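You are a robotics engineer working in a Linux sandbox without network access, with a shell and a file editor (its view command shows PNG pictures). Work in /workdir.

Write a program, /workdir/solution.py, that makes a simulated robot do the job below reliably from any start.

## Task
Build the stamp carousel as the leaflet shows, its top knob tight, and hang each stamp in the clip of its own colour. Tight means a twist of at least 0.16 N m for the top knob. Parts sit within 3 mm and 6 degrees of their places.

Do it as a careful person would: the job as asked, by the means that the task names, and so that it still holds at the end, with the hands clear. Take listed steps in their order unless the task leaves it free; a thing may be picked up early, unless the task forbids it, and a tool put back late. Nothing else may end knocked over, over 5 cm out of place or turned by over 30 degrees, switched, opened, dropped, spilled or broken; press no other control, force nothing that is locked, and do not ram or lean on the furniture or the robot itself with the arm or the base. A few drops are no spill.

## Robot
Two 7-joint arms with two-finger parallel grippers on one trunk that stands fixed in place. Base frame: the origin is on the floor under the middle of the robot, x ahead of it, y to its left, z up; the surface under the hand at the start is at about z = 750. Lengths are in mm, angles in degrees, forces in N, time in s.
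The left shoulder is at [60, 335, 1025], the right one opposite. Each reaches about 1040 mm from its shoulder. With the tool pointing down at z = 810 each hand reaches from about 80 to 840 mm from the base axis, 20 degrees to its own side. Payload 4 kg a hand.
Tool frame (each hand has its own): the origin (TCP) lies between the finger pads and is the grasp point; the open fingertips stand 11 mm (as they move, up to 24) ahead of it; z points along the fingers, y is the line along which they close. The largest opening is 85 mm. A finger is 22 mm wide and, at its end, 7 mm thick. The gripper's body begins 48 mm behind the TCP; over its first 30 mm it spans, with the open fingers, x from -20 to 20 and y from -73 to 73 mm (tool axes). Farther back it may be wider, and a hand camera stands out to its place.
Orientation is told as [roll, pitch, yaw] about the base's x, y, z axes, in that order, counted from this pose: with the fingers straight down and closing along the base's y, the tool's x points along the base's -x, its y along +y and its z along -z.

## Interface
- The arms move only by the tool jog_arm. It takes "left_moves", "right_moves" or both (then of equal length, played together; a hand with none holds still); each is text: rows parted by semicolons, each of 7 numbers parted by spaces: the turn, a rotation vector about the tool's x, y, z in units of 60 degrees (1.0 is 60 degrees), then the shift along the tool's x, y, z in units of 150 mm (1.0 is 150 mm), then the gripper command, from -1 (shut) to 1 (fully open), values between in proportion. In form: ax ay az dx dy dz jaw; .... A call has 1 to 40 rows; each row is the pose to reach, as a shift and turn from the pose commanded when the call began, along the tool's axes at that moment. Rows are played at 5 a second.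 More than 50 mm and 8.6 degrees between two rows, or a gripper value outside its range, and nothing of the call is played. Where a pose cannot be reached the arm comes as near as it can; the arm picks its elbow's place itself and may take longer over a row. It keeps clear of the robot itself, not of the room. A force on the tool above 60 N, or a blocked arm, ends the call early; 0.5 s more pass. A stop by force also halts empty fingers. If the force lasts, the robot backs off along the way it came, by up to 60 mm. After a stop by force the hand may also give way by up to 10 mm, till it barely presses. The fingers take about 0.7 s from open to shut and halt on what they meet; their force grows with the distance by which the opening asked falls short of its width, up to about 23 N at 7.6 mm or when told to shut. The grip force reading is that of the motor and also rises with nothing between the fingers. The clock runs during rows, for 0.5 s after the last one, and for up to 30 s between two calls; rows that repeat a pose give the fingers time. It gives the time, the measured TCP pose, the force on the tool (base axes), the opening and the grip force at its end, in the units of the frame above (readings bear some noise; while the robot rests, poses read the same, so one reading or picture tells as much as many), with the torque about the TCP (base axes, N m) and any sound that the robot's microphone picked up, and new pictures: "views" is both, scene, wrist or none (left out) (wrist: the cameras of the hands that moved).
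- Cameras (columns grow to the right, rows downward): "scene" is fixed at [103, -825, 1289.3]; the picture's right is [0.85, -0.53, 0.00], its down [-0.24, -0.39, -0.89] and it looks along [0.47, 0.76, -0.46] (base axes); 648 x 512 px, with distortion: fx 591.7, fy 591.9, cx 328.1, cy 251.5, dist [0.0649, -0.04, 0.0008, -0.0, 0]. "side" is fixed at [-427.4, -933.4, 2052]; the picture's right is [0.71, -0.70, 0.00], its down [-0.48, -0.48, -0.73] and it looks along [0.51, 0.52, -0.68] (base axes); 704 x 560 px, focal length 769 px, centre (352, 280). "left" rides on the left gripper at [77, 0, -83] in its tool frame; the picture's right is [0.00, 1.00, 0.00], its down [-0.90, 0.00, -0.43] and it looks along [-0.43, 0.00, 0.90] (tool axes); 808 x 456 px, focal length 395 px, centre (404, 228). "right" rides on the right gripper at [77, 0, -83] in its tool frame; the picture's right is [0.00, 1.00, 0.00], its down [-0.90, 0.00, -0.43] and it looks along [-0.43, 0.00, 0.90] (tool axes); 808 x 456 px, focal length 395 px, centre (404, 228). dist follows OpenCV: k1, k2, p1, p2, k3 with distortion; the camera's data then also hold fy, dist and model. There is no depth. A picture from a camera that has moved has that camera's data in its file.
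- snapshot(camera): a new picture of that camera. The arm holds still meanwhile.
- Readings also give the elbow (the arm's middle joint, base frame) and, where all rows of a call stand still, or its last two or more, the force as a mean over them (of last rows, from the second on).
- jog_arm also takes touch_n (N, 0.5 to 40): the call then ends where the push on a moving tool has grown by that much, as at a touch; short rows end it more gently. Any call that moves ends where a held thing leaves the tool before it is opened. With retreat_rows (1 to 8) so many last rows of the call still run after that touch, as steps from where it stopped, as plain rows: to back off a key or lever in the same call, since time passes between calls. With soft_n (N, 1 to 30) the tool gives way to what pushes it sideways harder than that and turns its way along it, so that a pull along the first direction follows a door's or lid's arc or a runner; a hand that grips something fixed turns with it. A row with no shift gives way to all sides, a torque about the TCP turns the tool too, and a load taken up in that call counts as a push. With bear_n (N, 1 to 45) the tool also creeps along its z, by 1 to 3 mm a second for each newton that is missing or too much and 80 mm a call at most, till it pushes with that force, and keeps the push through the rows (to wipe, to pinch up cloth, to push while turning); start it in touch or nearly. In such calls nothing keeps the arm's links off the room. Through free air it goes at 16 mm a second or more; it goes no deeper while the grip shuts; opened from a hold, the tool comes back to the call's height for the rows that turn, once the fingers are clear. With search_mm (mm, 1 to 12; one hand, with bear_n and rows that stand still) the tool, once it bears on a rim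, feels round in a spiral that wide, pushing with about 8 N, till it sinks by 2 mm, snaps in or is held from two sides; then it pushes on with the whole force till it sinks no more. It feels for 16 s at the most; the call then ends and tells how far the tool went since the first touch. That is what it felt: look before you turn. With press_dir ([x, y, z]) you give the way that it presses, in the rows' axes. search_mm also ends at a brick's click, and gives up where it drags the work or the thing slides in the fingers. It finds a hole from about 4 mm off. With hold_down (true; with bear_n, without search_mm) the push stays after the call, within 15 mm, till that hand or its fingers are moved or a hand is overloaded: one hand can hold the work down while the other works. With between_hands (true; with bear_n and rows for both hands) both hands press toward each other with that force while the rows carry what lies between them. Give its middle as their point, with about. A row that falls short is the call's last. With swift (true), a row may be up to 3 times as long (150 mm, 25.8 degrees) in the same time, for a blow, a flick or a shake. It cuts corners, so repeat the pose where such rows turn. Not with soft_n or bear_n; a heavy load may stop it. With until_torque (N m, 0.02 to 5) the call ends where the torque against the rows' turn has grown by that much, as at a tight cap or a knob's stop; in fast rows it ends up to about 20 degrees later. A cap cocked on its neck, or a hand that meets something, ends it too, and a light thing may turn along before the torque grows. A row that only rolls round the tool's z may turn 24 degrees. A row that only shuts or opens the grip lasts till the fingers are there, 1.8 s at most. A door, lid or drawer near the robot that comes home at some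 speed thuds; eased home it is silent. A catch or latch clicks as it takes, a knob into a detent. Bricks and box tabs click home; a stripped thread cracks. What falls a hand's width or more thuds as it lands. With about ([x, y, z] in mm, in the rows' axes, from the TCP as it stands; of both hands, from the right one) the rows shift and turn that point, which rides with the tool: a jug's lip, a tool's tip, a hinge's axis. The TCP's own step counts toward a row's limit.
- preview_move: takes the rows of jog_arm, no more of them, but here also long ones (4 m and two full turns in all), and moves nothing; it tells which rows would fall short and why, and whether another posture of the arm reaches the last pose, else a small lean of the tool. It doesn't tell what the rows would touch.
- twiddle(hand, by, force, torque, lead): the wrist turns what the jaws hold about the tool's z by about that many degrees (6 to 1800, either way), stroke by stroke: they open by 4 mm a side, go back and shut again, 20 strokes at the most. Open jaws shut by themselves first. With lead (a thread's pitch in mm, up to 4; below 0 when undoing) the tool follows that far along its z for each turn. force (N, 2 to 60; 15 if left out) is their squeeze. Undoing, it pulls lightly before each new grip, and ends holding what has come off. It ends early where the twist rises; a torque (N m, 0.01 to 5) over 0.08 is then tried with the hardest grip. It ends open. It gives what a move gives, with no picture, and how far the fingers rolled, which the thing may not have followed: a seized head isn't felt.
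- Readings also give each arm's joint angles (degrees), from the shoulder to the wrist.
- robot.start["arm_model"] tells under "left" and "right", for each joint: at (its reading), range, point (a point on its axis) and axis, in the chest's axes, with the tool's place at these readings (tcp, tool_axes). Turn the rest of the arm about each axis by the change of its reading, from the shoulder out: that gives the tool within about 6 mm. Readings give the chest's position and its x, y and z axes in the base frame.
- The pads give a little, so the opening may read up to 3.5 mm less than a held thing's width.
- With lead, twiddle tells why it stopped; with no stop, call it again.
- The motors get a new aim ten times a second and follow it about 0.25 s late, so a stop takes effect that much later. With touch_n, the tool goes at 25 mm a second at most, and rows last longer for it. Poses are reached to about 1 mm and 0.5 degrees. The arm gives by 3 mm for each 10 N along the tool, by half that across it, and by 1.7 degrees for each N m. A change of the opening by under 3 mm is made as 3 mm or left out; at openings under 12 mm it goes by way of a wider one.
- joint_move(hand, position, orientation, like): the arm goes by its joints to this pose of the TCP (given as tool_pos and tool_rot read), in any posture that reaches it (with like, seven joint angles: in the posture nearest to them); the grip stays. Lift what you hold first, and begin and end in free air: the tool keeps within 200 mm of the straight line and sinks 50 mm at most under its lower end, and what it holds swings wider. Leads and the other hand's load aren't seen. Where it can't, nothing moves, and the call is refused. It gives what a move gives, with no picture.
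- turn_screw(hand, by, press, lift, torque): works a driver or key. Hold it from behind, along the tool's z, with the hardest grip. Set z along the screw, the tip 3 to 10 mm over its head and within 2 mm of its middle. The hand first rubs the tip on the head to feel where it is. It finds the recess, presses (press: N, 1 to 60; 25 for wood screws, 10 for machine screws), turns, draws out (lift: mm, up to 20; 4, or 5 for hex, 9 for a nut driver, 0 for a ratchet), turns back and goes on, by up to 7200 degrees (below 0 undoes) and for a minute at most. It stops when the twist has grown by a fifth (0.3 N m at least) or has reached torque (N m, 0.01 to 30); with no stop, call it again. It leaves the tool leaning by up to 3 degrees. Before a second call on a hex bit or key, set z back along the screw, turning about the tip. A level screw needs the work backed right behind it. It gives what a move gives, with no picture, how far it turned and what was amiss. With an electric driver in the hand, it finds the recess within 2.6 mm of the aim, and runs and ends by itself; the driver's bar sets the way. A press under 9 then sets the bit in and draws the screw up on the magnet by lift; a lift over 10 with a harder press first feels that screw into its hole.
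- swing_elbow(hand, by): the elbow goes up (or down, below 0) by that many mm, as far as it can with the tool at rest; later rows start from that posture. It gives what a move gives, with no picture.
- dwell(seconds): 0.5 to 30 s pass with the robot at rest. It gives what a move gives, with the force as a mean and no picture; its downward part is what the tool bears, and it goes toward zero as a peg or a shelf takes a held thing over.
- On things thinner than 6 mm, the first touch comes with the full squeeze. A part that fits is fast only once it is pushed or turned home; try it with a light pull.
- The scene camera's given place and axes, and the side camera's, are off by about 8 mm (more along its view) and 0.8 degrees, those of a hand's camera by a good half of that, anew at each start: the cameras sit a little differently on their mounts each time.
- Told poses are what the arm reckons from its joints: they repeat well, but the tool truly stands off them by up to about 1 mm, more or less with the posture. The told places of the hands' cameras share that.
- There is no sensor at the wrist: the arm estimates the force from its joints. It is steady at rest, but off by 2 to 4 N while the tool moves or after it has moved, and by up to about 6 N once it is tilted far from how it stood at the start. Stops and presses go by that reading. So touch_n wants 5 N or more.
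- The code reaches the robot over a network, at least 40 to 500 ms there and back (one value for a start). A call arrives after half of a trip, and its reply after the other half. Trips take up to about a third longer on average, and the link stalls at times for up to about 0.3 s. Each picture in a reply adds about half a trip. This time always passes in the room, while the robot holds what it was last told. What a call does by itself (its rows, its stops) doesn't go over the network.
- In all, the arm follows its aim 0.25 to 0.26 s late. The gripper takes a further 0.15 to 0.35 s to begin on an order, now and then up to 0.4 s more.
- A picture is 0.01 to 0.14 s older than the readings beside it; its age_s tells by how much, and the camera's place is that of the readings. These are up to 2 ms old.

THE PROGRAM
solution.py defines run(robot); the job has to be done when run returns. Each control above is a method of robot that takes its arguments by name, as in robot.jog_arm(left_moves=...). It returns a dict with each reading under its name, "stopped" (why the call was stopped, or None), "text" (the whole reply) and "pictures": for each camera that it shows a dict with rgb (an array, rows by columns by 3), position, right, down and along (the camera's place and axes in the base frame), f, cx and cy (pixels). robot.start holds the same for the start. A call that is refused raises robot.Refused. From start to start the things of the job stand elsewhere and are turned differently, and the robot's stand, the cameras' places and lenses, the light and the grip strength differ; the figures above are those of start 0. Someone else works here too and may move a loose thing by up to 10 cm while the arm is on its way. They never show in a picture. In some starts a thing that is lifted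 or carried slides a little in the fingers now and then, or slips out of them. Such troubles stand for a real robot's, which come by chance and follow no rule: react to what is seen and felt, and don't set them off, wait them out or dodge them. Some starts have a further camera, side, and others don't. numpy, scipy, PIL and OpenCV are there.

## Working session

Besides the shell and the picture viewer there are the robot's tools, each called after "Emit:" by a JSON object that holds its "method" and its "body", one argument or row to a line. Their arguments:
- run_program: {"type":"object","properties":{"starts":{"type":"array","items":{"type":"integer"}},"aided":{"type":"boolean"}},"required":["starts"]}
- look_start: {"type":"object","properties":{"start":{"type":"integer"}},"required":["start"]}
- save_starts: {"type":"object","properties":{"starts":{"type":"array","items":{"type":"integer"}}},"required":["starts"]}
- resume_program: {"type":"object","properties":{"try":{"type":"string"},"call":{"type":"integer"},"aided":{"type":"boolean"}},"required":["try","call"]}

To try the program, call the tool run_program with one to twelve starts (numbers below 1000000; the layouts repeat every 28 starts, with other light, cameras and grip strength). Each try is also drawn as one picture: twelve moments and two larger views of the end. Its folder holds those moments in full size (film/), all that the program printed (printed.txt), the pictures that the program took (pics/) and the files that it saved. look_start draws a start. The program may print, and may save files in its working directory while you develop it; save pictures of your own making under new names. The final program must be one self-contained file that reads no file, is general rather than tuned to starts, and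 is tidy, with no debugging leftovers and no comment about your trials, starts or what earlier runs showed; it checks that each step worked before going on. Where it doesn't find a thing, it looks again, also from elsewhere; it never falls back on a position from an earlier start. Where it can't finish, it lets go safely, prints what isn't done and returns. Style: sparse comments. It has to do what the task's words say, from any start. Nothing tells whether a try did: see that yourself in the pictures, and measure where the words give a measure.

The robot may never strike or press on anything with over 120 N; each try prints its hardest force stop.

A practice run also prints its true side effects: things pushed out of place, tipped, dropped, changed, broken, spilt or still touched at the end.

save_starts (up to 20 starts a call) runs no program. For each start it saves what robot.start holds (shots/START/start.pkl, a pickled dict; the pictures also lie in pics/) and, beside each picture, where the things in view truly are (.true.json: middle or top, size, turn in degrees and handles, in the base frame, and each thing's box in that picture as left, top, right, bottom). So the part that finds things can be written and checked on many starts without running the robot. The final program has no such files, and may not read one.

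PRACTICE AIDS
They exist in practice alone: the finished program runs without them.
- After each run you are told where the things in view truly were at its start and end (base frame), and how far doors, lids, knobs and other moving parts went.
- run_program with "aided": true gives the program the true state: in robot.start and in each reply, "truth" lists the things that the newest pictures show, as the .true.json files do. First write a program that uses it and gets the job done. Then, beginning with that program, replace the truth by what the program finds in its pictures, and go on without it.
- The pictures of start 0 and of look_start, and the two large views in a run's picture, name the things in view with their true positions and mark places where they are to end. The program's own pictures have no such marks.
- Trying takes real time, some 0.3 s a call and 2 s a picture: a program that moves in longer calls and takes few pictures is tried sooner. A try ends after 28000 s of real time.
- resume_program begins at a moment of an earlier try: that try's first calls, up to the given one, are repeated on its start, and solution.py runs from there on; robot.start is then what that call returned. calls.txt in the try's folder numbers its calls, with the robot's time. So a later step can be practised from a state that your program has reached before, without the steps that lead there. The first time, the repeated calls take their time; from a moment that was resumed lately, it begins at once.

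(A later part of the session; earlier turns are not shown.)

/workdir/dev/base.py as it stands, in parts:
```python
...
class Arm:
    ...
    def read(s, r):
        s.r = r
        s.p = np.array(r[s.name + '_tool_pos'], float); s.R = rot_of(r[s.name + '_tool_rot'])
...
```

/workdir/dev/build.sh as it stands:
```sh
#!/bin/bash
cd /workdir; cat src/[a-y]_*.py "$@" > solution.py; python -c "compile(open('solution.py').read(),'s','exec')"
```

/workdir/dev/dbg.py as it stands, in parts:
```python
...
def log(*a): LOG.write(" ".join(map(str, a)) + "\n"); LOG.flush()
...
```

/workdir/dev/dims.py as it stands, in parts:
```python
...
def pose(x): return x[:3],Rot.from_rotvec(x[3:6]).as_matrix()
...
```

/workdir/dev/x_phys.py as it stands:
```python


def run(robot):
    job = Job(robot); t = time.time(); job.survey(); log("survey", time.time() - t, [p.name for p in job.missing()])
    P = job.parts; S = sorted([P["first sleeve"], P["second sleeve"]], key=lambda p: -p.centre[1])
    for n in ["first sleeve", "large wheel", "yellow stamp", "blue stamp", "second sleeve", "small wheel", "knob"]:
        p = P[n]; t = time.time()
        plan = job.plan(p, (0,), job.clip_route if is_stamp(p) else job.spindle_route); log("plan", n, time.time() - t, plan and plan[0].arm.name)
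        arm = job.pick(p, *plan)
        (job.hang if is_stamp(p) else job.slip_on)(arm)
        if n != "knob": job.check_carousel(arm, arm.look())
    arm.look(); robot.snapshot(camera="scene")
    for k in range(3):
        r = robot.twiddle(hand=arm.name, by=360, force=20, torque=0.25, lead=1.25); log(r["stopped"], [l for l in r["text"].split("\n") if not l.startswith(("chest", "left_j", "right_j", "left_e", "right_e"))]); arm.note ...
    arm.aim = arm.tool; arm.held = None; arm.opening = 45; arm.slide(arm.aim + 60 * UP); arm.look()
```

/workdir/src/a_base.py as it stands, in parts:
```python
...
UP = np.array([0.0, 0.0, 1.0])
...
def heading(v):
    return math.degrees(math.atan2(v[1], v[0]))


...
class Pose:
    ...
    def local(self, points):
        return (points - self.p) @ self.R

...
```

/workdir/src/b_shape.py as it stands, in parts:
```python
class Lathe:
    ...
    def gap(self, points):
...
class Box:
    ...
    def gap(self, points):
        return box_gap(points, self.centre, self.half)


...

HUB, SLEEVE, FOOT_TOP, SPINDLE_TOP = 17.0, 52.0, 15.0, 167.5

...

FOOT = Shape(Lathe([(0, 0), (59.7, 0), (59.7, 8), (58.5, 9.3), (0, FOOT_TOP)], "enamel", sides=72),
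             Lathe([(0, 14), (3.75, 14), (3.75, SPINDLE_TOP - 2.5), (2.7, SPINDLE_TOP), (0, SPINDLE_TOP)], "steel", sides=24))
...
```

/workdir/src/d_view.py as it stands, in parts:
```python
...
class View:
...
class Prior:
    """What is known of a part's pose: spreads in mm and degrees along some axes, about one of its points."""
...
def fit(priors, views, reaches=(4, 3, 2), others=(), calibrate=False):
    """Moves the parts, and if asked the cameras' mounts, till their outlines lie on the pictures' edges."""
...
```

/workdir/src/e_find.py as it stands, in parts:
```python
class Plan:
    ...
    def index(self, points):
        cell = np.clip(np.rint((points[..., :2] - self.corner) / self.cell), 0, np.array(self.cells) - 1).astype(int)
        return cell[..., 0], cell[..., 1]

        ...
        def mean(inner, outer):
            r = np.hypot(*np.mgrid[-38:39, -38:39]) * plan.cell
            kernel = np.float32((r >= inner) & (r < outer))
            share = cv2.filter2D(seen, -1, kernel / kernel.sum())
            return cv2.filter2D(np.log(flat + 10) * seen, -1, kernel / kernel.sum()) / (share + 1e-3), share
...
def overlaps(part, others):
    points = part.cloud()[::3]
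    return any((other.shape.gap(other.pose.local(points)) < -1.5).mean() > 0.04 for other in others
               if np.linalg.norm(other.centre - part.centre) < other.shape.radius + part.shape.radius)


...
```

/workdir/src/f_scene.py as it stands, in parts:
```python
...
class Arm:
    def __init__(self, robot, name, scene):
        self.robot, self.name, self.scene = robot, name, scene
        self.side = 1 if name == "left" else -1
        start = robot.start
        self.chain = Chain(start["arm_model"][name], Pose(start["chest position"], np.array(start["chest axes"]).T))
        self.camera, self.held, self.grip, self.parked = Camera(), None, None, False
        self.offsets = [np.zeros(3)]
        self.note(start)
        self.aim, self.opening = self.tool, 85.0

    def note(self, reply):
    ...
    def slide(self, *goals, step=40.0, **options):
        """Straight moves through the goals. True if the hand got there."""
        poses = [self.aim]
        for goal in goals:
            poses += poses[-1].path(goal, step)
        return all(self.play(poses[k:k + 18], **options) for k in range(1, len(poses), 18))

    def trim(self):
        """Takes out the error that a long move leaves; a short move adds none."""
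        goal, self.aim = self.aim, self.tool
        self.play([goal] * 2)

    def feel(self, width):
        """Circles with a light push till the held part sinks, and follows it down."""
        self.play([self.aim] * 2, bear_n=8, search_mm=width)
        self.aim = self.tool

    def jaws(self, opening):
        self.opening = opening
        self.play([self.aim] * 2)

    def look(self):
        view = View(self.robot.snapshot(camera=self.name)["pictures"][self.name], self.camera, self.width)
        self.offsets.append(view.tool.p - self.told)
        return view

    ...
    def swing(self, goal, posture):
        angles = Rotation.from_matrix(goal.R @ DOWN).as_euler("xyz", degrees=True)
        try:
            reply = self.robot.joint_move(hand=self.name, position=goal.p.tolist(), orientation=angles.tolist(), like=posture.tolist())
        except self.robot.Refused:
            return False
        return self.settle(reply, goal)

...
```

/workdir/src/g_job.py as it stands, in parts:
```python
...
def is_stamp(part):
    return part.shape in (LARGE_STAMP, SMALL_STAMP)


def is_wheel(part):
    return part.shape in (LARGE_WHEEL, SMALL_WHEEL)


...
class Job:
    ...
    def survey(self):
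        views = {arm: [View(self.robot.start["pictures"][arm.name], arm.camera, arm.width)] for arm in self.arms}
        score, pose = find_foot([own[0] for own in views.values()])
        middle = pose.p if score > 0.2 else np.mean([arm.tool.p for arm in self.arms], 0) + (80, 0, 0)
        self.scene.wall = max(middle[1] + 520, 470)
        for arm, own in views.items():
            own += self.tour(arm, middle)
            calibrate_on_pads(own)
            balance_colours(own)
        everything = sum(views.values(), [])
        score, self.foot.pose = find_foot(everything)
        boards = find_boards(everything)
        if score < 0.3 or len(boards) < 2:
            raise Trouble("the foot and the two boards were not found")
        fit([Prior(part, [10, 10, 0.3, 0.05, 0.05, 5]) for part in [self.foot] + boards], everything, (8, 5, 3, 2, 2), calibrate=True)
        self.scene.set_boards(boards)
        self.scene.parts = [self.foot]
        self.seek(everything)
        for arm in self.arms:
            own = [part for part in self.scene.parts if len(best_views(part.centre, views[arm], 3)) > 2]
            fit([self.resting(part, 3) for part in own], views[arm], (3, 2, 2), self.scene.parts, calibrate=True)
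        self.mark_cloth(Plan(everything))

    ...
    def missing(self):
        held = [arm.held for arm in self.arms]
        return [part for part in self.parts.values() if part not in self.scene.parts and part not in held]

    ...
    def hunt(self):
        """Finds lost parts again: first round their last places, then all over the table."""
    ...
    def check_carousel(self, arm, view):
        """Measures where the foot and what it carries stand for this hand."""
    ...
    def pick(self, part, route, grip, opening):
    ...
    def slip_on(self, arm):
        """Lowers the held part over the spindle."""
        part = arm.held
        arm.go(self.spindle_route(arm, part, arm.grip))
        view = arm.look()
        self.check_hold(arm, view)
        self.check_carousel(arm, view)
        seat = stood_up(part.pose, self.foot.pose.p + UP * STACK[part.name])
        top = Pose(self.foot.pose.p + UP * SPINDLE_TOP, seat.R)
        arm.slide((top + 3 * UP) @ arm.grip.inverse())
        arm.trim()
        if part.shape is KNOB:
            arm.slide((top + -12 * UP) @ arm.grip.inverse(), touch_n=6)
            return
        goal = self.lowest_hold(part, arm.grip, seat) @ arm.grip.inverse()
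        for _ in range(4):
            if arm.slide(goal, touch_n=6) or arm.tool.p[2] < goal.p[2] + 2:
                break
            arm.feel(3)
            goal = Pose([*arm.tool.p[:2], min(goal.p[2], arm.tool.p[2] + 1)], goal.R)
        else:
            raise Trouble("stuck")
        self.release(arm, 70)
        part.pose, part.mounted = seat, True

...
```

Emit:
{"method": "run_program", "body": {
  "starts": [19]
}}

```text
start 19: the program crashed; ended at 244 s after 119 calls; force stops 0; side effects: none; picture: runs/012_start19/film.png
truly, at the start (base frame, mm): carousel foot middle [491.0, 49.0, 834.0], turned -115.0 degrees; spindle sleeve middle [505.0, 230.0, 784.0], turned -67.0 degrees; large clip wheel middle [515.0, 379.0, 766.0], turned 1.0 degrees; red handled stamp middle [359.0, 155.0, 762.0], turned -154.0 degrees; yellow handled stamp middle [365.0, 370.0, 788.0], turned -132.0 degrees; green handled stamp middle [231.0, 387.0, 762.0], turned -128.0 degrees; blue handled stamp middle [391.0, 276.0, 788.0], turned 161.0 degrees; spindle sleeve middle [484.0, -242.0, 784.0], turned -30.0 degrees; small clip wheel middle [490.0, -329.0, 766.0], turned 99.0 degrees; pink handled stamp middle [326.0, -171.0, 783.0], turned -12.0 degrees; orange handled stamp middle [336.0, -366.0, 783.0], turned -111.0 degrees; teal handled stamp middle [374.0, -142.0, 775.0], turned 120.0 degrees; purple handled stamp middle [400.0, -263.0, 783.0], turned -39.0 degrees; top knob middle [538.0, -238.0, 772.0], turned 114.0 degrees; small stamp board middle [424.0, -271.0, 754.0], turned -88.0 degrees; large stamp board middle [403.0, 299.0, 754.0], turned -98.0 degrees
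truly, at the end (base frame, mm): carousel foot middle [491.0, 49.0, 834.0], turned -115.0 degrees; spindle sleeve middle [491.0, 48.0, 794.0], turned -79.0 degrees; large clip wheel middle [491.0, 48.0, 828.0], turned -29.0 degrees; red handled stamp middle [359.0, 155.0, 762.0], turned -154.0 degrees; yellow handled stamp middle [522.0, 105.0, 814.0], turned -29.0 degrees; green handled stamp middle [231.0, 387.0, 762.0], turned -128.0 degrees; blue handled stamp middle [460.0, -7.0, 814.0], turned 151.0 degrees; spindle sleeve middle [484.0, -242.0, 784.0], turned -30.0 degrees; small clip wheel middle [490.0, -329.0, 766.0], turned 99.0 degrees; pink handled stamp middle [326.0, -171.0, 783.0], turned -12.0 degrees; orange handled stamp middle [336.0, -366.0, 783.0], turned -111.0 degrees; teal handled stamp middle [374.0, -142.0, 775.0], turned 120.0 degrees; purple handled stamp middle [400.0, -263.0, 783.0], turned -39.0 degrees; top knob middle [538.0, -238.0, 772.0], turned 114.0 degrees; large stamp board middle [403.0, 299.0, 754.0], turned -98.0 degrees; leaflet middle [829.0, 235.0, 883.0], turned -90.0 degrees
Traceback (most recent call last):
  File "solution.py", line 1562, in run
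    arm = job.pick(p, *plan)
  File "solution.py", line 1438, in pick
    raise Moved(f"the {part.name} is no longer where it was")
<run_path>.Moved: the second sleeve is no longer where it was
```

```bash
cd /workdir && tail -n +28 runs/012_start19/log.txt | grep -v "look e" | cut -c1-175
```

```text
plan first sleeve 0.16757798194885254 left
  95.8 r to [ 308.  -334.8 1060. ] miss [ 0.5 -1.1  0.5 -0.  -0.3 -0.2] F [-2.2  1.1 -0.9] M [-0.17, -0.28, 0.22] w 85.3 
 102.9 l to [504.6 229.1 883.9] miss [ 0.1 -0.7 -0.9  0.2 -0.1 -0. ] F [0.4 0.1 0.8] M [-0.02, 0.05, -0.05] w 85.3 
 104.5 l to [504.6 229.1 863.3] miss [ 0.1 -0.6 -0.4  0.1 -0.2 -0. ] F [ 0.  -1.   0.5] M [0.23, -0.1, 0.05] w 29.9 
 105.6 l to [504.6 229.1 863.3] miss [ 0.1 -0.6 -0.4  0.1 -0.2 -0. ] F [ 0.1 -1.   0.8] M [0.23, -0.09, 0.05] w 29.9 
 106.8 l to [504.4 229.2 843.5] miss [-0.3 -0.9 -0.6  0.1 -0.2 -0.1] F [-0.1 -0.2  0.7] M [0.2, -0.18, 0.09] w 29.9 
 108.5 l to [504.4 229.2 818.5] miss [ 0.  -0.3 -0.8  0.1 -0.2 -0.1] F [ 0.6 -1.4  0.4] M [0.03, 0.0, 0.04] w 29.9 
 110.1 l to [504.4 229.2 818.5] miss [ 0.1 -0.3 -0.6  0.1 -0.2 -0.1] F [ 0.6 -1.2  0.7] M [0.01, 0.01, 0.03] w 16.8 
 111.0 l to [504.4 229.2 828.5] miss [-0.3 -0.3 -0.5  0.1 -0.2 -0.1] F [ 0.3 -0.3 -1.7] M [0.09, 0.03, -0.24] w 16.8 
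 112.1 l to [504.4 229.2 888.5] miss [ 0.  -0.3 -0.2  0.1 -0.2 -0.1] F [ 0.2 -0.4 -2.3] M [0.11, 0.02, -0.04] w 16.8 
       hold first sleeve 0.64 [-0.1  0.  -0.8] [-0.2  0.  -0. ]
 113.3 l to [504.4 229.2 920.7] miss [-0.3 -0.6 -0.7  0.  -0.2 -0. ] F [ 0.  -1.5 -1.3] M [0.38, -0.17, -0.09] w 16.8 
 115.5 l to [490.1  47.9 996. ] miss [ 0.2 -1.2 -0.8  0.1  0.  -0.2] F [ 0.9  0.7 -0.9] M [0.0, 0.09, -0.01] w 16.8 
       hold first sleeve 0.80 [-0.1 -0.   0.2] [-0.   0.1  2. ]
       foot 0.68 [490.   47.9 749.5] [-0.3 -0.1 -0.3]
 116.8 l to [489.8  47.7 980.8] miss [ 0.4 -0.7 -0.6  0.1  0.1 -0.1] F [ 0.6 -0.1  0. ] M [0.08, 0.16, 0.05] w 16.8 
 117.8 l to [489.8  47.7 980.8] miss [-0.7 -0.2  0.2  0.1  0.1  0. ] F [ 0.7 -0.6 -0.6] M [0.09, 0.11, 0.08] w 16.8 
 119.6 l to [489.8  47.7 875.3] miss [-0.2  0.  90.8  0.1  0.1  0. ] F [1.  0.1 1.4] M [0.06, 0.0, 0.02] w 16.8 stopped in row 1 (left hand): the force on the tool changed by 
 128.5 l to [489.6  47.8 966.2] miss [  0.7  -0.2 -80.1  -0.5   0.2  -0.1] F [ 0.4 -1.1  1.4] M [0.28, -0.09, 0.06] w 16.8 
 129.7 l to [490.3  47.6 875.3] miss [0.3 0.2 0.2 0.2 0.2 0. ] F [-0.1 -0.9  0.4] M [0.19, 0.0, 0.01] w 16.8 
 131.1 l to [490.3  47.6 875.3] miss [0.3 0.3 0.2 0.2 0.2 0. ] F [-0.2 -0.9  0.7] M [0.18, -0.01, 0.0] w 26.7 
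 132.6 l to [490.   47.7 945.3] miss [-0.6 -0.5 -0.3  0.1  0.1  0. ] F [-0.3 -0.3 -1.6] M [0.16, -0.07, -0.07] w 26.7 
       foot 0.74 [490.1  48.  749.5] [ 0.1  0.1 -0. ]
plan large wheel 0.8074874877929688 left
 134.8 l to [490.   47.7 989. ] miss [-0.2 -0.5  0.4  0.1  0.1  0. ] F [-0.5 -1.4 -1.9] M [0.27, -0.02, -0.06] w 26.7 
 137.6 l to [515.1 378.2 988.9] miss [ 0.5 -0.  -0.5 -0.1 -0.1 -0. ] F [ 0.6 -1.2 -1.4] M [0.26, -0.12, -0.04] w 26.7 
 139.1 l to [515.1 378.2 832.6] miss [ 0.  -0.2 -0.5 -0.1  0.  -0. ] F [ 0.2 -0.2  0. ] M [0.06, -0.02, -0.03] w 40.0 
 140.1 l to [515.1 378.2 832.6] miss [-0.2 -0.1 -0.2 -0.1 -0.1 -0. ] F [-0.1 -0.2 -0.1] M [0.11, -0.03, -0.04] w 40.0 
 141.4 l to [515.3 378.1 812.6] miss [-0.2 -0.6 -0.5 -0.2 -0.  -0. ] F [ 0.2  2.  -0.2] M [-0.26, 0.06, 0.04] w 40.0 
 143.1 l to [515.3 378.2 787.6] miss [-0.3 -0.5 -1.4 -0.2 -0.  -0. ] F [1.7 0.4 1.1] M [0.04, 0.19, 0.05] w 40.0 
 144.7 l to [515.3 378.2 787.6] miss [-0.3 -0.5 -1.  -0.2 -0.  -0. ] F [1.5 0.5 1.4] M [0.04, 0.18, 0.05] w 26.7 
 145.6 l to [515.3 378.2 797.6] miss [-0.2 -0.7 -1.2 -0.2 -0.  -0. ] F [ 0.8 -1.4 -2.1] M [0.22, 0.04, -0.02] w 26.7 
 146.8 l to [515.3 378.2 857.6] miss [-0.4  0.   0.1 -0.2 -0.  -0. ] F [ 0.4 -0.5 -1.4] M [0.14, 0.04, -0.27] w 26.7 
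       hold large wheel 0.78 [-0.4 -0.  -1. ] [-0.  -0.1 -0.1]
 148.7 l to [515.3 378.2 995. ] miss [-0.2 -1.1 -0.4 -0.2 -0.  -0. ] F [ 0.2 -0.9 -1. ] M [0.4, 0.06, -0.01] w 26.7 
 151.3 l to [489.8  47.7 994.8] miss [-0.2 -1.1 -1.  -0.1  0.1  0. ] F [ 0.2  0.  -1.2] M [0.17, 0.08, 0.03] w 26.7 
 152.2 l to [489.8  47.7 964.9] miss [-0.3 -0.2 -0.4 -0.2 -0.1  0.1] F [-1.  -0.8 -0.5] M [0.13, -0.18, -0.08] w 26.7 
       hold large wheel 0.78 [ 0.  0. -0.] [ 0.  -0.1 -0.1]
       foot 0.71 [490.2  48.1 749.4] [ 0.1  0.1 -0.1]
 153.5 l to [490.   47.9 949.7] miss [-0.3 -0.8 -0.5 -0.   0.   0. ] F [ 0.1 -0.5  0.1] M [0.16, 0.0, -0.01] w 26.7 
 154.6 l to [490.   47.9 949.7] miss [-0.1  0.2 -0.4 -0.1 -0.   0. ] F [-0.3 -0.7 -0.2] M [0.22, -0.1, 0.06] w 26.7 
 156.3 l to [490.   47.9 874.2] miss [ 0.7  0.6 61.  -0.   0.   0. ] F [ 0.3 -0.3  0.4] M [0.05, 0.05, 0.09] w 26.7 stopped in row 1 (left hand): the force on the tool changed
 164.7 l to [490.6  48.4 935.2] miss [ -0.2  -0.9 -66.8  -0.4  -0.9   0. ] F [ 0.  -0.5  0.9] M [0.17, 0.01, 0.04] w 26.7 stopped in row 2 (left hand): it sank and bears again
 165.6 l to [490.4  47.5 869.4] miss [ 0.2  0.  -0.2 -0.1  0.1  0. ] F [-0.1 -1.2 -0.2] M [0.2, -0.01, -0.01] w 26.7 
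 167.1 l to [490.4  47.5 869.4] miss [ 0.   0.1 -0.4 -0.1  0.1  0. ] F [-0.1 -1.1  0. ] M [0.19, -0.01, -0.01] w 36.8 
 168.6 l to [490.6  47.7 939.4] miss [ 0.5  0.4 -0.5 -0.1  0.1  0. ] F [-1.2 -1.2 -1.5] M [0.28, -0.22, 0.01] w 36.8 
       foot 0.67 [490.2  47.9 749.5] [ 0.  -0.2  0. ]
plan yellow stamp 0.8260645866394043 left
 170.8 l to [490.6  47.7 988.9] miss [ 0.1  0.1  0.1 -0.1  0.1  0. ] F [-0.3 -0.7 -1.6] M [0.27, -0.17, -0.03] w 36.8 
 174.3 l to [364.4 369.7 988.9] miss [-0.5 -0.3 -0.6 -0.3 -0.2 -0.2] F [ 0.8 -1.2  0.1] M [0.37, -0.05, -0.05] w 36.8 
 175.6 l to [364.4 369.7 870.4] miss [ 0.  -0.3 -0.9 -0.   0.4  0.2] F [-0.3 -0.1  0.2] M [0.06, -0.2, 0.11] w 36.8 
 176.7 l to [364.4 369.7 870.4] miss [ 0.1 -0.7 -0.5 -0.   0.2  0.2] F [-0.1 -0.3  0.5] M [0.06, -0.15, 0.09] w 36.8 
 177.9 l to [364.8 369.6 850.6] miss [-0.1 -0.7 -1.3 -0.2  0.2  0.3] F [0.  0.2 0.9] M [0.14, -0.14, 0.1] w 36.8 
 179.7 l to [364.8 369.6 825.6] miss [-0.4 -0.6 -0.7 -0.2  0.2  0.3] F [ 0.3 -0.2  1.6] M [0.09, 0.01, 0.02] w 36.8 
 181.3 l to [364.8 369.6 825.6] miss [-0.3 -0.5 -0.3 -0.1  0.2 -0.2] F [-0.1 -0.4  2.4] M [0.22, -0.07, -0.03] w 24.9 
 182.2 l to [364.8 369.6 835.6] miss [ 0.  -0.6 -1.  -0.2  0.2 -0.2] F [-0.7  0.1 -0.8] M [0.15, -0.16, -0.12] w 24.9 
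 183.3 l to [364.8 369.6 895.6] miss [ 0.1 -0.8 -0.9 -0.2  0.2 -0.2] F [ 0.6  0.4 -1.2] M [-0.02, 0.1, -0.01] w 24.9 
       hold yellow stamp 0.65 [-0.6  0.   0.6] [ 0.1  0.1 -0.6]
 184.7 l to [364.8 369.6 929.5] miss [ 0.4 -0.7  0.  -0.2  0.2 -0.2] F [-0.9 -0.1 -1.8] M [0.17, -0.12, -0.07] w 24.9 
 192.2 l to [534.3 124.8 929.5] miss [-0.1 -0.9 -0.7  0.1 -0.  -0.3] F [-0.8  1.1 -1.9] M [-0.15, 0.0, 0.06] w 24.9 
 193.1 l to [534.3 124.8 890. ] miss [ 0.2 -0.7 -0.4  0.1 -0.1 -0.3] F [-0.3  0.8 -1.4] M [0.02, -0.05, 0.12] w 24.9 
       hold yellow stamp 0.73 [ 0.3  0.1 -0.7] [-0.2 -0.1  0.2]
       foot 0.52 [490.3  47.8 749.3] [ 0.  -0.1 -0.1]
 194.6 l to [532.8 123.7 860.5] miss [-0.4 -0.1 -1.2  0.  -0.   0.1] F [ 1.  -0.7  0. ] M [0.18, 0.12, 0.06] w 24.9 
 195.7 l to [532.8 123.7 860.5] miss [ 0.8 -0.6  0.5  0.  -0.   0.1] F [-0.1 -0.7 -1.5] M [0.14, -0.05, -0.02] w 24.9 
 197.4 l to [521.1 102.8 860.5] miss [ 0.6 -0.6  0.4  0.  -0.   0.1] F [ 0.6  1.2 -0.2] M [-0.02, 0.16, 0.02] w 24.9 
 198.4 l to [521.1 102.8 850.5] miss [ 0.5 -0.3  0.8  0.  -0.   0.1] F [0.1 0.2 1. ] M [0.19, -0.08, 0.1] w 24.9 
 199.9 l to [521.1 102.8 850.5] miss [ 0.5 -0.3  0.9  0.  -0.   0.1] F [0.  0.1 1.2] M [0.18, -0.09, 0.09] w 33.6 
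 201.2 l to [521.2 102.8 895.5] miss [ 0.5 -0.3  1.1 -0.  -0.1  0.1] F [ 0.7 -1.3 -2.4] M [0.35, 0.04, -0.17] w 33.6 
       foot 0.58 [490.3  48.1 749.6] [0.  0.3 0.3]
plan blue stamp 0.767430305480957 left
 212.5 l to [390.7 275.2 883.9] miss [ 0.4 -0.4 -0.4 -0.2 -0.1  0.3] F [-0.2 -1.  -0.9] M [0.31, -0.14, 0.0] w 33.6 
 213.9 l to [390.7 275.2 870.5] miss [-0.4 -0.2 -0.8 -0.2 -0.1 -0.2] F [-0.7  0.1  0. ] M [0.06, -0.09, 0.16] w 36.5 
 215.0 l to [390.7 275.2 870.5] miss [-0.3 -0.2 -0.7 -0.2 -0.1 -0.2] F [-0.5  0.1  0.2] M [0.06, -0.06, 0.15] w 36.5 
 216.2 l to [390.7 275.4 849.9] miss [-0.4 -0.2 -1.5 -0.1  0.  -0.1] F [ 0.8 -0.6 -0.6] M [0.14, 0.14, 0.02] w 36.5 
 217.9 l to [390.7 275.3 824.9] miss [-0.5 -0.7 -1.3 -0.2 -0.1 -0.1] F [0.8 0.5 0. ] M [0.09, 0.07, -0.08] w 36.5 
 219.6 l to [390.7 275.3 824.9] miss [ 0.5 -0.9 -0.5 -0.2 -0.1 -0.1] F [0.9 0.5 0.8] M [0.04, 0.03, -0.11] w 24.9 
 220.5 l to [390.7 275.3 834.9] miss [-0.1 -0.9 -1.1 -0.1  0.  -0.1] F [ 0.4  0.4 -1.6] M [0.04, -0.02, -0.1] w 24.9 
 221.6 l to [390.7 275.3 894.9] miss [ 0.2 -0.4 -0.5 -0.2 -0.1 -0.1] F [-0.9 -1.7 -0.8] M [0.25, -0.26, -0.08] w 24.9 
       hold blue stamp 0.63 [-1.3 -0.  -0.1] [ 0.2 -0.3  0.4]
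 223.7 l to [ 390.7  275.3 1033.9] miss [-0.2 -0.4 -0.2 -0.2 -0.1 -0.1] F [-0.7  0.1 -0.8] M [0.05, -0.1, -0.02] w 24.9 
 226.2 l to [ 446.   -30.8 1033.8] miss [ 0.1 -0.9 -1.   0.2 -0.  -0.1] F [-0.4  1.1 -0.3] M [0.0, -0.06, -0.04] w 24.9 
 227.7 l to [446.  -30.8 891.3] miss [-0.5 -0.9  0.3  0.1 -0.1 -0.1] F [ 0.7 -0.1 -0.8] M [0.05, -0.04, -0.09] w 24.9 
       hold blue stamp 0.73 [ 0.6  0.1 -1.6] [-0.1 -0.  -4. ]
       foot 0.46 [490.7  48.5 749.2] [ 0.3  0.3 -0.5]
 229.2 l to [448.1 -28.9 864.1] miss [ 0.2 -0.3 -1.6 -0.2  0.3  0.3] F [ 0.  0. -1.] M [0.15, 0.02, -0.07] w 24.9 
 230.3 l to [448.1 -28.9 864.1] miss [ 0.  -0.   1.6  0.2 -0.4 -0.2] F [ 0.7  0.5 -1.8] M [0.06, 0.09, -0.22] w 24.9 
 232.0 l to [459.7  -7.9 864.1] miss [-0.6  0.4  0.7  0.1 -0.4 -0.2] F [-0.6 -3.4 -0.4] M [0.49, -0.23, 0.05] w 24.9 
 233.1 l to [459.7  -7.9 854.1] miss [-0.1 -0.3  1.2  0.2 -0.4 -0.2] F [ 0.1 -2.1  0.7] M [0.44, -0.13, 0.05] w 24.9 
 234.6 l to [459.7  -7.9 854.1] miss [-0.2 -0.2  1.1  0.2 -0.4 -0.2] F [ 0.1 -2.2  1.1] M [0.43, -0.14, 0.06] w 34.5 
 235.9 l to [459.9  -7.8 899.1] miss [ 0.2 -0.1  0.7  0.2 -0.4 -0.2] F [ 0.8  0.3 -2.2] M [0.09, 0.02, -0.06] w 34.5 
       foot 0.58 [490.5  48.  749.3] [-0.2 -0.5  0.2]
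plan second sleeve 0.6155080795288086 left
 238.1 l to [459.9  -7.8 988.9] miss [-0.5 -0.1  1.6  0.1 -0.5 -0.3] F [-1.4 -0.8 -2.3] M [0.34, -0.28, -0.13] w 34.5 
 240.4 l to [504.5 229.  988.9] miss [ 0.3 -0.8 -1.  -0.2 -0.2 -0.3] F [ 0.8 -1.9 -1. ] M [0.24, -0.07, -0.01] w 34.5 
 242.1 l to [504.5 229.  863.3] miss [-0.1 -0.6 -1.4 -0.1 -0.1 -0.2] F [-1.2 -0.1  0.5] M [0.09, -0.32, 0.03] w 30.4 
 243.2 l to [504.5 229.  863.3] miss [ 0.1 -0.7 -1.  -0.2 -0.2 -0.2] F [-1.3  0.   0.4] M [0.09, -0.33, 0.03] w 30.4 
```

View /workdir/runs/012_start19/fits0.png

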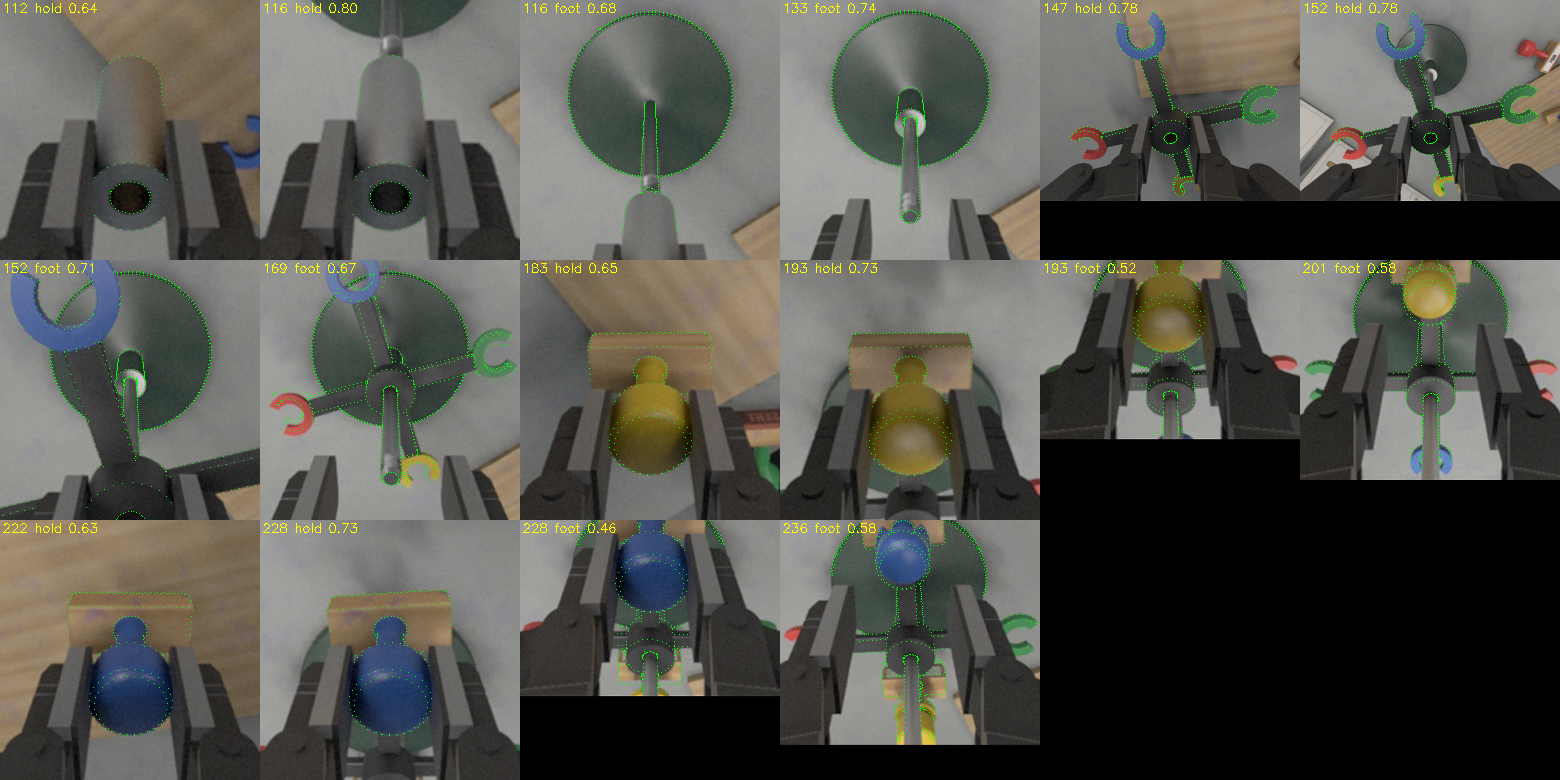

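```bash
cd /workdir && python - <<'EOF'
p='src/f_scene.py'; s=open(p).read()
s=s.replace('''        self.offsets = [np.zeros(3)]
''','''        self.first = View(start["pictures"][name], self.camera, 85.0)
        self.offsets = [self.first.tool.p - start[f"{name}_tool_pos"]]
''')
a=s.index('    def trim(self):'); b=s.index('    def feel(self')
s=s[:a]+s[b:]
s=s.replace('''            reply = self.robot.joint_move(hand=self.name, position=goal.p.tolist(), orientation=angles.tolist(), like=posture.tolist())''','''            reply = self.robot.joint_move(hand=self.name, position=(goal.p + self.told - self.tool.p).tolist(),
                                          orientation=angles.tolist(), like=posture.tolist())''')
open(p,'w').write(s)
p='src/g_job.py'; s=open(p).read()
s=s.replace("        arm.trim()\n","")
s=s.replace('''[View(self.robot.start["pictures"][arm.name], arm.camera, arm.width)]''','[arm.first]')
open(p,'w').write(s)
p='src/b_shape.py'; s=open(p).read()
s=s.replace("17.0, 52.0, 15.0, 167.5","17.0, 52.0, 18.0, 167.5").replace("(58.5, 9.3), (0, FOOT_TOP)]","(58.5, 9.3), (9, 16), (0, 16)]")
open(p,'w').write(s)
p='src/e_find.py'; s=open(p).read()
s=s.replace('''    return any((other.shape.gap(other.pose.local(points)) < -1.5).mean() > 0.04 for other in others
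               if''','''    return any((other.shape.gap(other.pose.local(points)) < -1.5).mean() > 0.04
               or np.linalg.norm(other.centre - part.centre) < 12 for other in others
               if''')
open(p,'w').write(s)
EOF
dev/build.sh dev/dbg.py dev/x_phys.py
```

```text
(no output)
```

Emit:
{"method": "run_program", "body": {
  "starts": [19]
}}

```text
start 19: the program crashed; ended at 169 s after 77 calls; force stops 0; side effects: none; picture: runs/013_start19/film.png
truly, at the start (base frame, mm): carousel foot middle [491.0, 49.0, 834.0], turned -115.0 degrees; spindle sleeve middle [505.0, 230.0, 784.0], turned -67.0 degrees; large clip wheel middle [515.0, 379.0, 766.0], turned 1.0 degrees; red handled stamp middle [359.0, 155.0, 762.0], turned -154.0 degrees; yellow handled stamp middle [365.0, 370.0, 788.0], turned -132.0 degrees; green handled stamp middle [231.0, 387.0, 762.0], turned -128.0 degrees; blue handled stamp middle [391.0, 276.0, 788.0], turned 161.0 degrees; spindle sleeve middle [484.0, -242.0, 784.0], turned -30.0 degrees; small clip wheel middle [490.0, -329.0, 766.0], turned 99.0 degrees; pink handled stamp middle [326.0, -171.0, 783.0], turned -12.0 degrees; orange handled stamp middle [336.0, -366.0, 783.0], turned -111.0 degrees; teal handled stamp middle [374.0, -142.0, 775.0], turned 120.0 degrees; purple handled stamp middle [400.0, -263.0, 783.0], turned -39.0 degrees; top knob middle [538.0, -238.0, 772.0], turned 114.0 degrees; small stamp board middle [424.0, -271.0, 754.0], turned -88.0 degrees; large stamp board middle [403.0, 299.0, 754.0], turned -98.0 degrees
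truly, at the end (base frame, mm): carousel foot middle [491.0, 49.0, 834.0], turned -115.0 degrees; spindle sleeve middle [490.0, 49.0, 794.0], turned -68.0 degrees; large clip wheel middle [490.0, 48.0, 828.0], turned -72.0 degrees; red handled stamp middle [359.0, 155.0, 762.0], turned -154.0 degrees; yellow handled stamp middle [425.0, 334.0, 788.0], turned -109.0 degrees; green handled stamp middle [231.0, 387.0, 762.0], turned -128.0 degrees; blue handled stamp middle [391.0, 276.0, 788.0], turned 161.0 degrees; spindle sleeve middle [484.0, -242.0, 784.0], turned -30.0 degrees; small clip wheel middle [490.0, -329.0, 766.0], turned 99.0 degrees; pink handled stamp middle [326.0, -171.0, 783.0], turned -12.0 degrees; orange handled stamp middle [336.0, -366.0, 783.0], turned -111.0 degrees; teal handled stamp middle [374.0, -142.0, 775.0], turned 120.0 degrees; purple handled stamp middle [400.0, -263.0, 783.0], turned -39.0 degrees; top knob middle [538.0, -238.0, 772.0], turned 114.0 degrees; large stamp board middle [403.0, 299.0, 754.0], turned -98.0 degrees; small stamp board middle [424.0, -271.0, 754.0], turned -88.0 degrees
Traceback (most recent call last):
  File "solution.py", line 1559, in run
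    (job.hang if is_stamp(p) else job.slip_on)(arm)
    ~~~~~~~~~~~~~~~~~~~~~~~~~~~~~~~~~~~~~~~~~~^^^^^
  File "solution.py", line 1500, in hang
    arm.go(self.clip_route(arm, stamp, arm.grip))
    ~~~~~~^^^^^^^^^^^^^^^^^^^^^^^^^^^^^^^^^^^^^^^
  File "solution.py", line 1110, in go
    self.travel(route)
    ~~~~~~~~~~~^^^^^^^
  File "solution.py", line 1101, in travel
    if self.swing(over, posture):
       ~~~~~~~~~~^^^^^^^^^^^^^^^
  File "solution.py", line 1094, in swing
    return self.settle(reply, goal)
           ~~~~~~~~~~~^^^^^^^^^^^^^
  File "solution.py", line 1520, in _settle
    try: return _f(self, reply, goal)
                ~~^^^^^^^^^^^^^^^^^^^
  File "solution.py", line 999, in settle
    raise Slipped(f"the {self.held.name} slipped out of the fingers")
<run_path>.Slipped: the yellow stamp slipped out of the fingers
```

```bash
cd /workdir && tail -n 22 runs/013_start19/log.txt | cut -c1-235; tail -5 runs/013_start19/calls.txt; ls runs/013_start19/pics | tail -4
```

```text
       foot 0.70 [490.3  47.9 749.5] [-0.1 -0.1 -0.1]
 144.3 l to [490.1  47.7 950.7] miss [-0.1  0.1  0.2 -0.  -0.2  0. ] F [-0.2 -0.2 -0.5] M [0.14, -0.16, -0.08] w 26.7 
 148.0 l to [490.1  47.7 874.2] miss [ 0.1 -0.4  0.1 -0.  -0.2  0. ] F [ 0.9 -1.1  0.1] M [0.25, 0.09, -0.04] w 26.7 
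 149.3 l to [490.1  47.7 874.2] miss [ 0.1 -0.4  0.1 -0.  -0.2  0. ] F [ 0.7 -1.2  0.5] M [0.25, 0.06, -0.04] w 36.8 
 150.8 l to [490.2  47.8 944.2] miss [ 0.2  0.4  0.1 -0.  -0.2  0. ] F [-0.8 -0.9 -1.5] M [0.19, -0.05, -0.08] w 36.8 
       look e [0.07, 0.34, 0.13, -0.04, -0.24, 0.02]
       foot 0.68 [490.3  48.  749.6] [-0.   0.1  0.1]
plan yellow stamp 0.8102588653564453 left
 153.2 l to [490.2  47.8 988.9] miss [-0.3 -0.2  0.4 -0.  -0.1  0. ] F [-0.4 -0.7 -0.9] M [0.15, 0.04, -0.1] w 36.8 
 156.7 l to [364.3 369.7 988.9] miss [-0.4  0.7  0.1 -0.2 -0.3 -0. ] F [ 0.8 -1.9 -0.7] M [0.43, -0.02, 0.1] w 36.8 
 158.0 l to [364.3 369.7 870.4] miss [-0.3 -0.2 -0.3 -0.1 -0.1 -0.2] F [0.7 0.2 1.6] M [0.05, -0.06, 0.03] w 36.8 
 159.1 l to [364.3 369.7 870.4] miss [-0.4 -0.1 -0.1 -0.1 -0.2 -0.1] F [0.4 0.3 2.1] M [0.03, -0.08, 0.04] w 36.8 
       look e [-0.5, 0.12, -0.07, -0.16, -0.18, -0.19]
 160.3 l to [364.7 369.8 850.4] miss [ 0.1 -0.3 -0.2 -0.   0.2 -0.1] F [ 0.2 -0.5  0.3] M [0.16, -0.16, -0.03] w 36.8 
 162.0 l to [364.6 369.8 825.4] miss [-0.3 -0.  -0.3 -0.   0.2 -0. ] F [1.2 0.1 0.4] M [0.08, 0.17, -0.06] w 36.8 
 163.5 l to [364.6 369.8 825.4] miss [-0.4 -0.  -0.  -0.   0.2 -0. ] F [1.3 0.  0.1] M [0.1, 0.19, -0.05] w 24.9 
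 164.4 l to [364.6 369.8 835.4] miss [-0.5  0.1  0.1 -0.   0.1 -0.1] F [ 0.5 -1.1 -3. ] M [0.2, 0.07, -0.11] w 24.9 
 165.5 l to [364.6 369.8 895.4] miss [-0.5  0.1  0.1 -0.1  0.1 -0. ] F [ 0.2 -1.  -2.1] M [0.15, 0.05, -0.11] w 24.9 
       look e [-0.31, -0.01, -0.16, -0.07, 0.18, -0.09]
       hold yellow stamp 0.66 [-0.2 -0.   0.7] [ 0.2  0.1 -0.8]
 166.7 l to [364.6 369.8 929.7] miss [ 0.1 -0.2  0.1 -0.1  0.1 -0. ] F [ 0.5 -1.2 -1.5] M [0.34, 0.03, -0.11] w 24.9 
 169.2 l to [575.5  70.9 929.6] miss [-137.9  255.3    9.4    0.3   -0.1  -43.3] F [ 0.5 -0.2  1. ] M [0.17, -0.01, -0.1] w 0.0 stopped (left hand): the held thing left the tool; the commanded pose is now the measured one
73 164.4 s jog_arm
74 165.5 s jog_arm
75 165.7 s snapshot
76 166.7 s jog_arm
77 169.2 s joint_move
089_left.json
089_left.png
096_left.json
096_left.png
```

View /workdir/runs/013_start19/fits0.png

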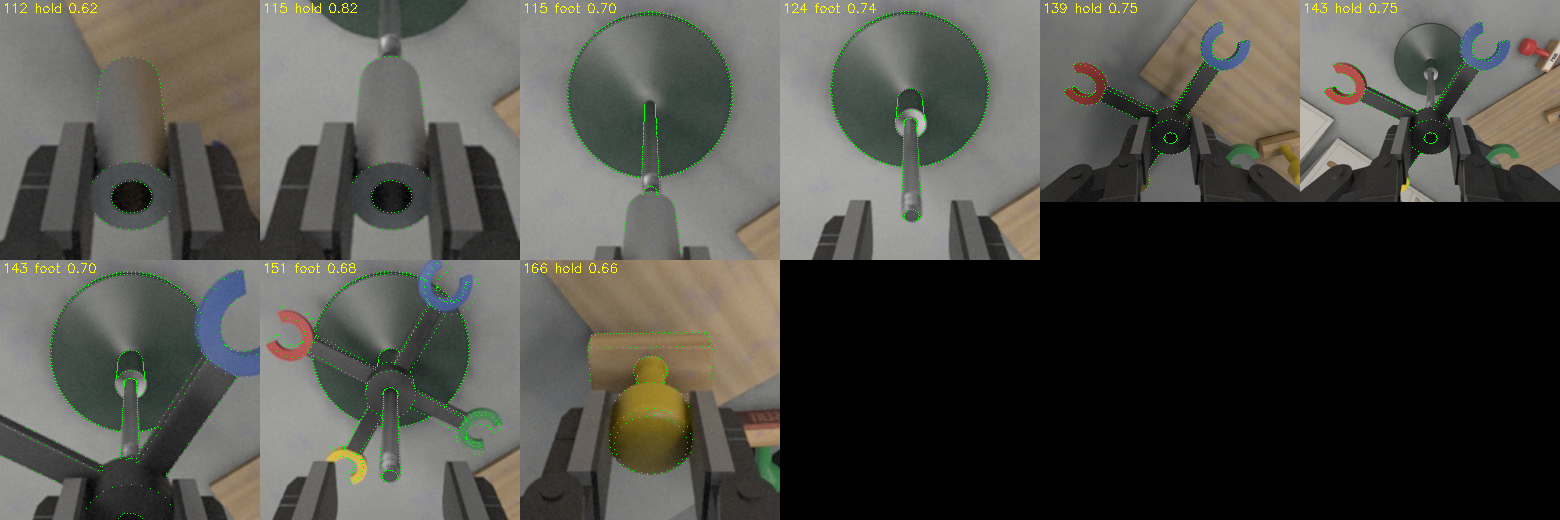

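```bash
cd /workdir && cat > dev/x_phys.py <<'EOF'


def run(robot):
    job = Job(robot); t = time.time(); job.survey(); log("survey", time.time() - t, [p.name for p in job.missing()])
    P = job.parts
    for n in ["first sleeve", "large wheel", "second sleeve", "small wheel", "knob"]:
      for k in range(3):
        p = P[n]; t = time.time()
        plan = job.plan(p, (0,), job.clip_route if is_stamp(p) else job.spindle_route); log("plan", n, time.time() - t, plan and plan[0].arm.name)
        try:
            arm = job.pick(p, *plan)
            (job.hang if is_stamp(p) else job.slip_on)(arm)
        except (Slipped, Moved) as e:
            log(e); arm = plan[0].arm; arm.held = None; arm.jaws(85); job.hunt(); continue
        if n != "knob":
            v = arm.look()
            if is_wheel(p): fit([Prior(p, [1, 1, 1, 2, 2, 8])], [v], (8, 5, 3, 2, 2), job.scene.parts); log(p.pose.p, heading(p.pose.R[:, 0]))
            job.check_carousel(arm, v)
        break
    arm.look(); robot.snapshot(camera="scene")
    for k in range(3):
        r = robot.twiddle(hand=arm.name, by=360, force=20, torque=0.25, lead=1.25); log(r["stopped"], [l for l in r["text"].split("\n") if not l.startswith(("chest", "left_j", "right_j", "left_e", "right_e"))]); arm.note(r); arm.look()
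    arm.aim = arm.tool; arm.held = None; arm.opening = 45; arm.slide(arm.aim + 60 * UP); job.check_carousel(arm, arm.look())
EOF
dev/build.sh dev/dbg.py dev/x_phys.py
```

```text
(no output)
```

Emit:
{"method": "run_program", "body": {
  "starts": [19]
}}

```text
start 19: the program ran to its end; ended at 340 s after 127 calls; force stops 0; side effects: none; picture: runs/014_start19/film.png
truly, at the start (base frame, mm): carousel foot middle [491.0, 49.0, 834.0], turned -115.0 degrees; spindle sleeve middle [505.0, 230.0, 784.0], turned -67.0 degrees; large clip wheel middle [515.0, 379.0, 766.0], turned 1.0 degrees; red handled stamp middle [359.0, 155.0, 762.0], turned -154.0 degrees; yellow handled stamp middle [365.0, 370.0, 788.0], turned -132.0 degrees; green handled stamp middle [231.0, 387.0, 762.0], turned -128.0 degrees; blue handled stamp middle [391.0, 276.0, 788.0], turned 161.0 degrees; spindle sleeve middle [484.0, -242.0, 784.0], turned -30.0 degrees; small clip wheel middle [490.0, -329.0, 766.0], turned 99.0 degrees; pink handled stamp middle [326.0, -171.0, 783.0], turned -12.0 degrees; orange handled stamp middle [336.0, -366.0, 783.0], turned -111.0 degrees; teal handled stamp middle [374.0, -142.0, 775.0], turned 120.0 degrees; purple handled stamp middle [400.0, -263.0, 783.0], turned -39.0 degrees; top knob middle [538.0, -238.0, 772.0], turned 114.0 degrees; small stamp board middle [424.0, -271.0, 754.0], turned -88.0 degrees; large stamp board middle [403.0, 299.0, 754.0], turned -98.0 degrees
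truly, at the end (base frame, mm): carousel foot middle [491.0, 49.0, 834.0], turned -115.0 degrees; spindle sleeve middle [490.0, 49.0, 794.0], turned -68.0 degrees; large clip wheel middle [491.0, 48.0, 828.0], turned -73.0 degrees; red handled stamp middle [359.0, 155.0, 762.0], turned -154.0 degrees; yellow handled stamp middle [365.0, 370.0, 788.0], turned -132.0 degrees; green handled stamp middle [231.0, 387.0, 762.0], turned -128.0 degrees; blue handled stamp middle [391.0, 276.0, 788.0], turned 161.0 degrees; spindle sleeve middle [490.0, 49.0, 863.0], turned -60.0 degrees; small clip wheel middle [490.0, 48.0, 897.0], turned -29.0 degrees; pink handled stamp middle [326.0, -171.0, 783.0], turned -12.0 degrees; orange handled stamp middle [336.0, -366.0, 783.0], turned -111.0 degrees; teal handled stamp middle [374.0, -142.0, 775.0], turned 120.0 degrees; purple handled stamp middle [400.0, -263.0, 783.0], turned -39.0 degrees; top knob middle [491.0, 49.0, 925.0], turned 129.0 degrees; large stamp board middle [403.0, 299.0, 754.0], turned -98.0 degrees; small stamp board middle [424.0, -271.0, 754.0], turned -88.0 degrees
```

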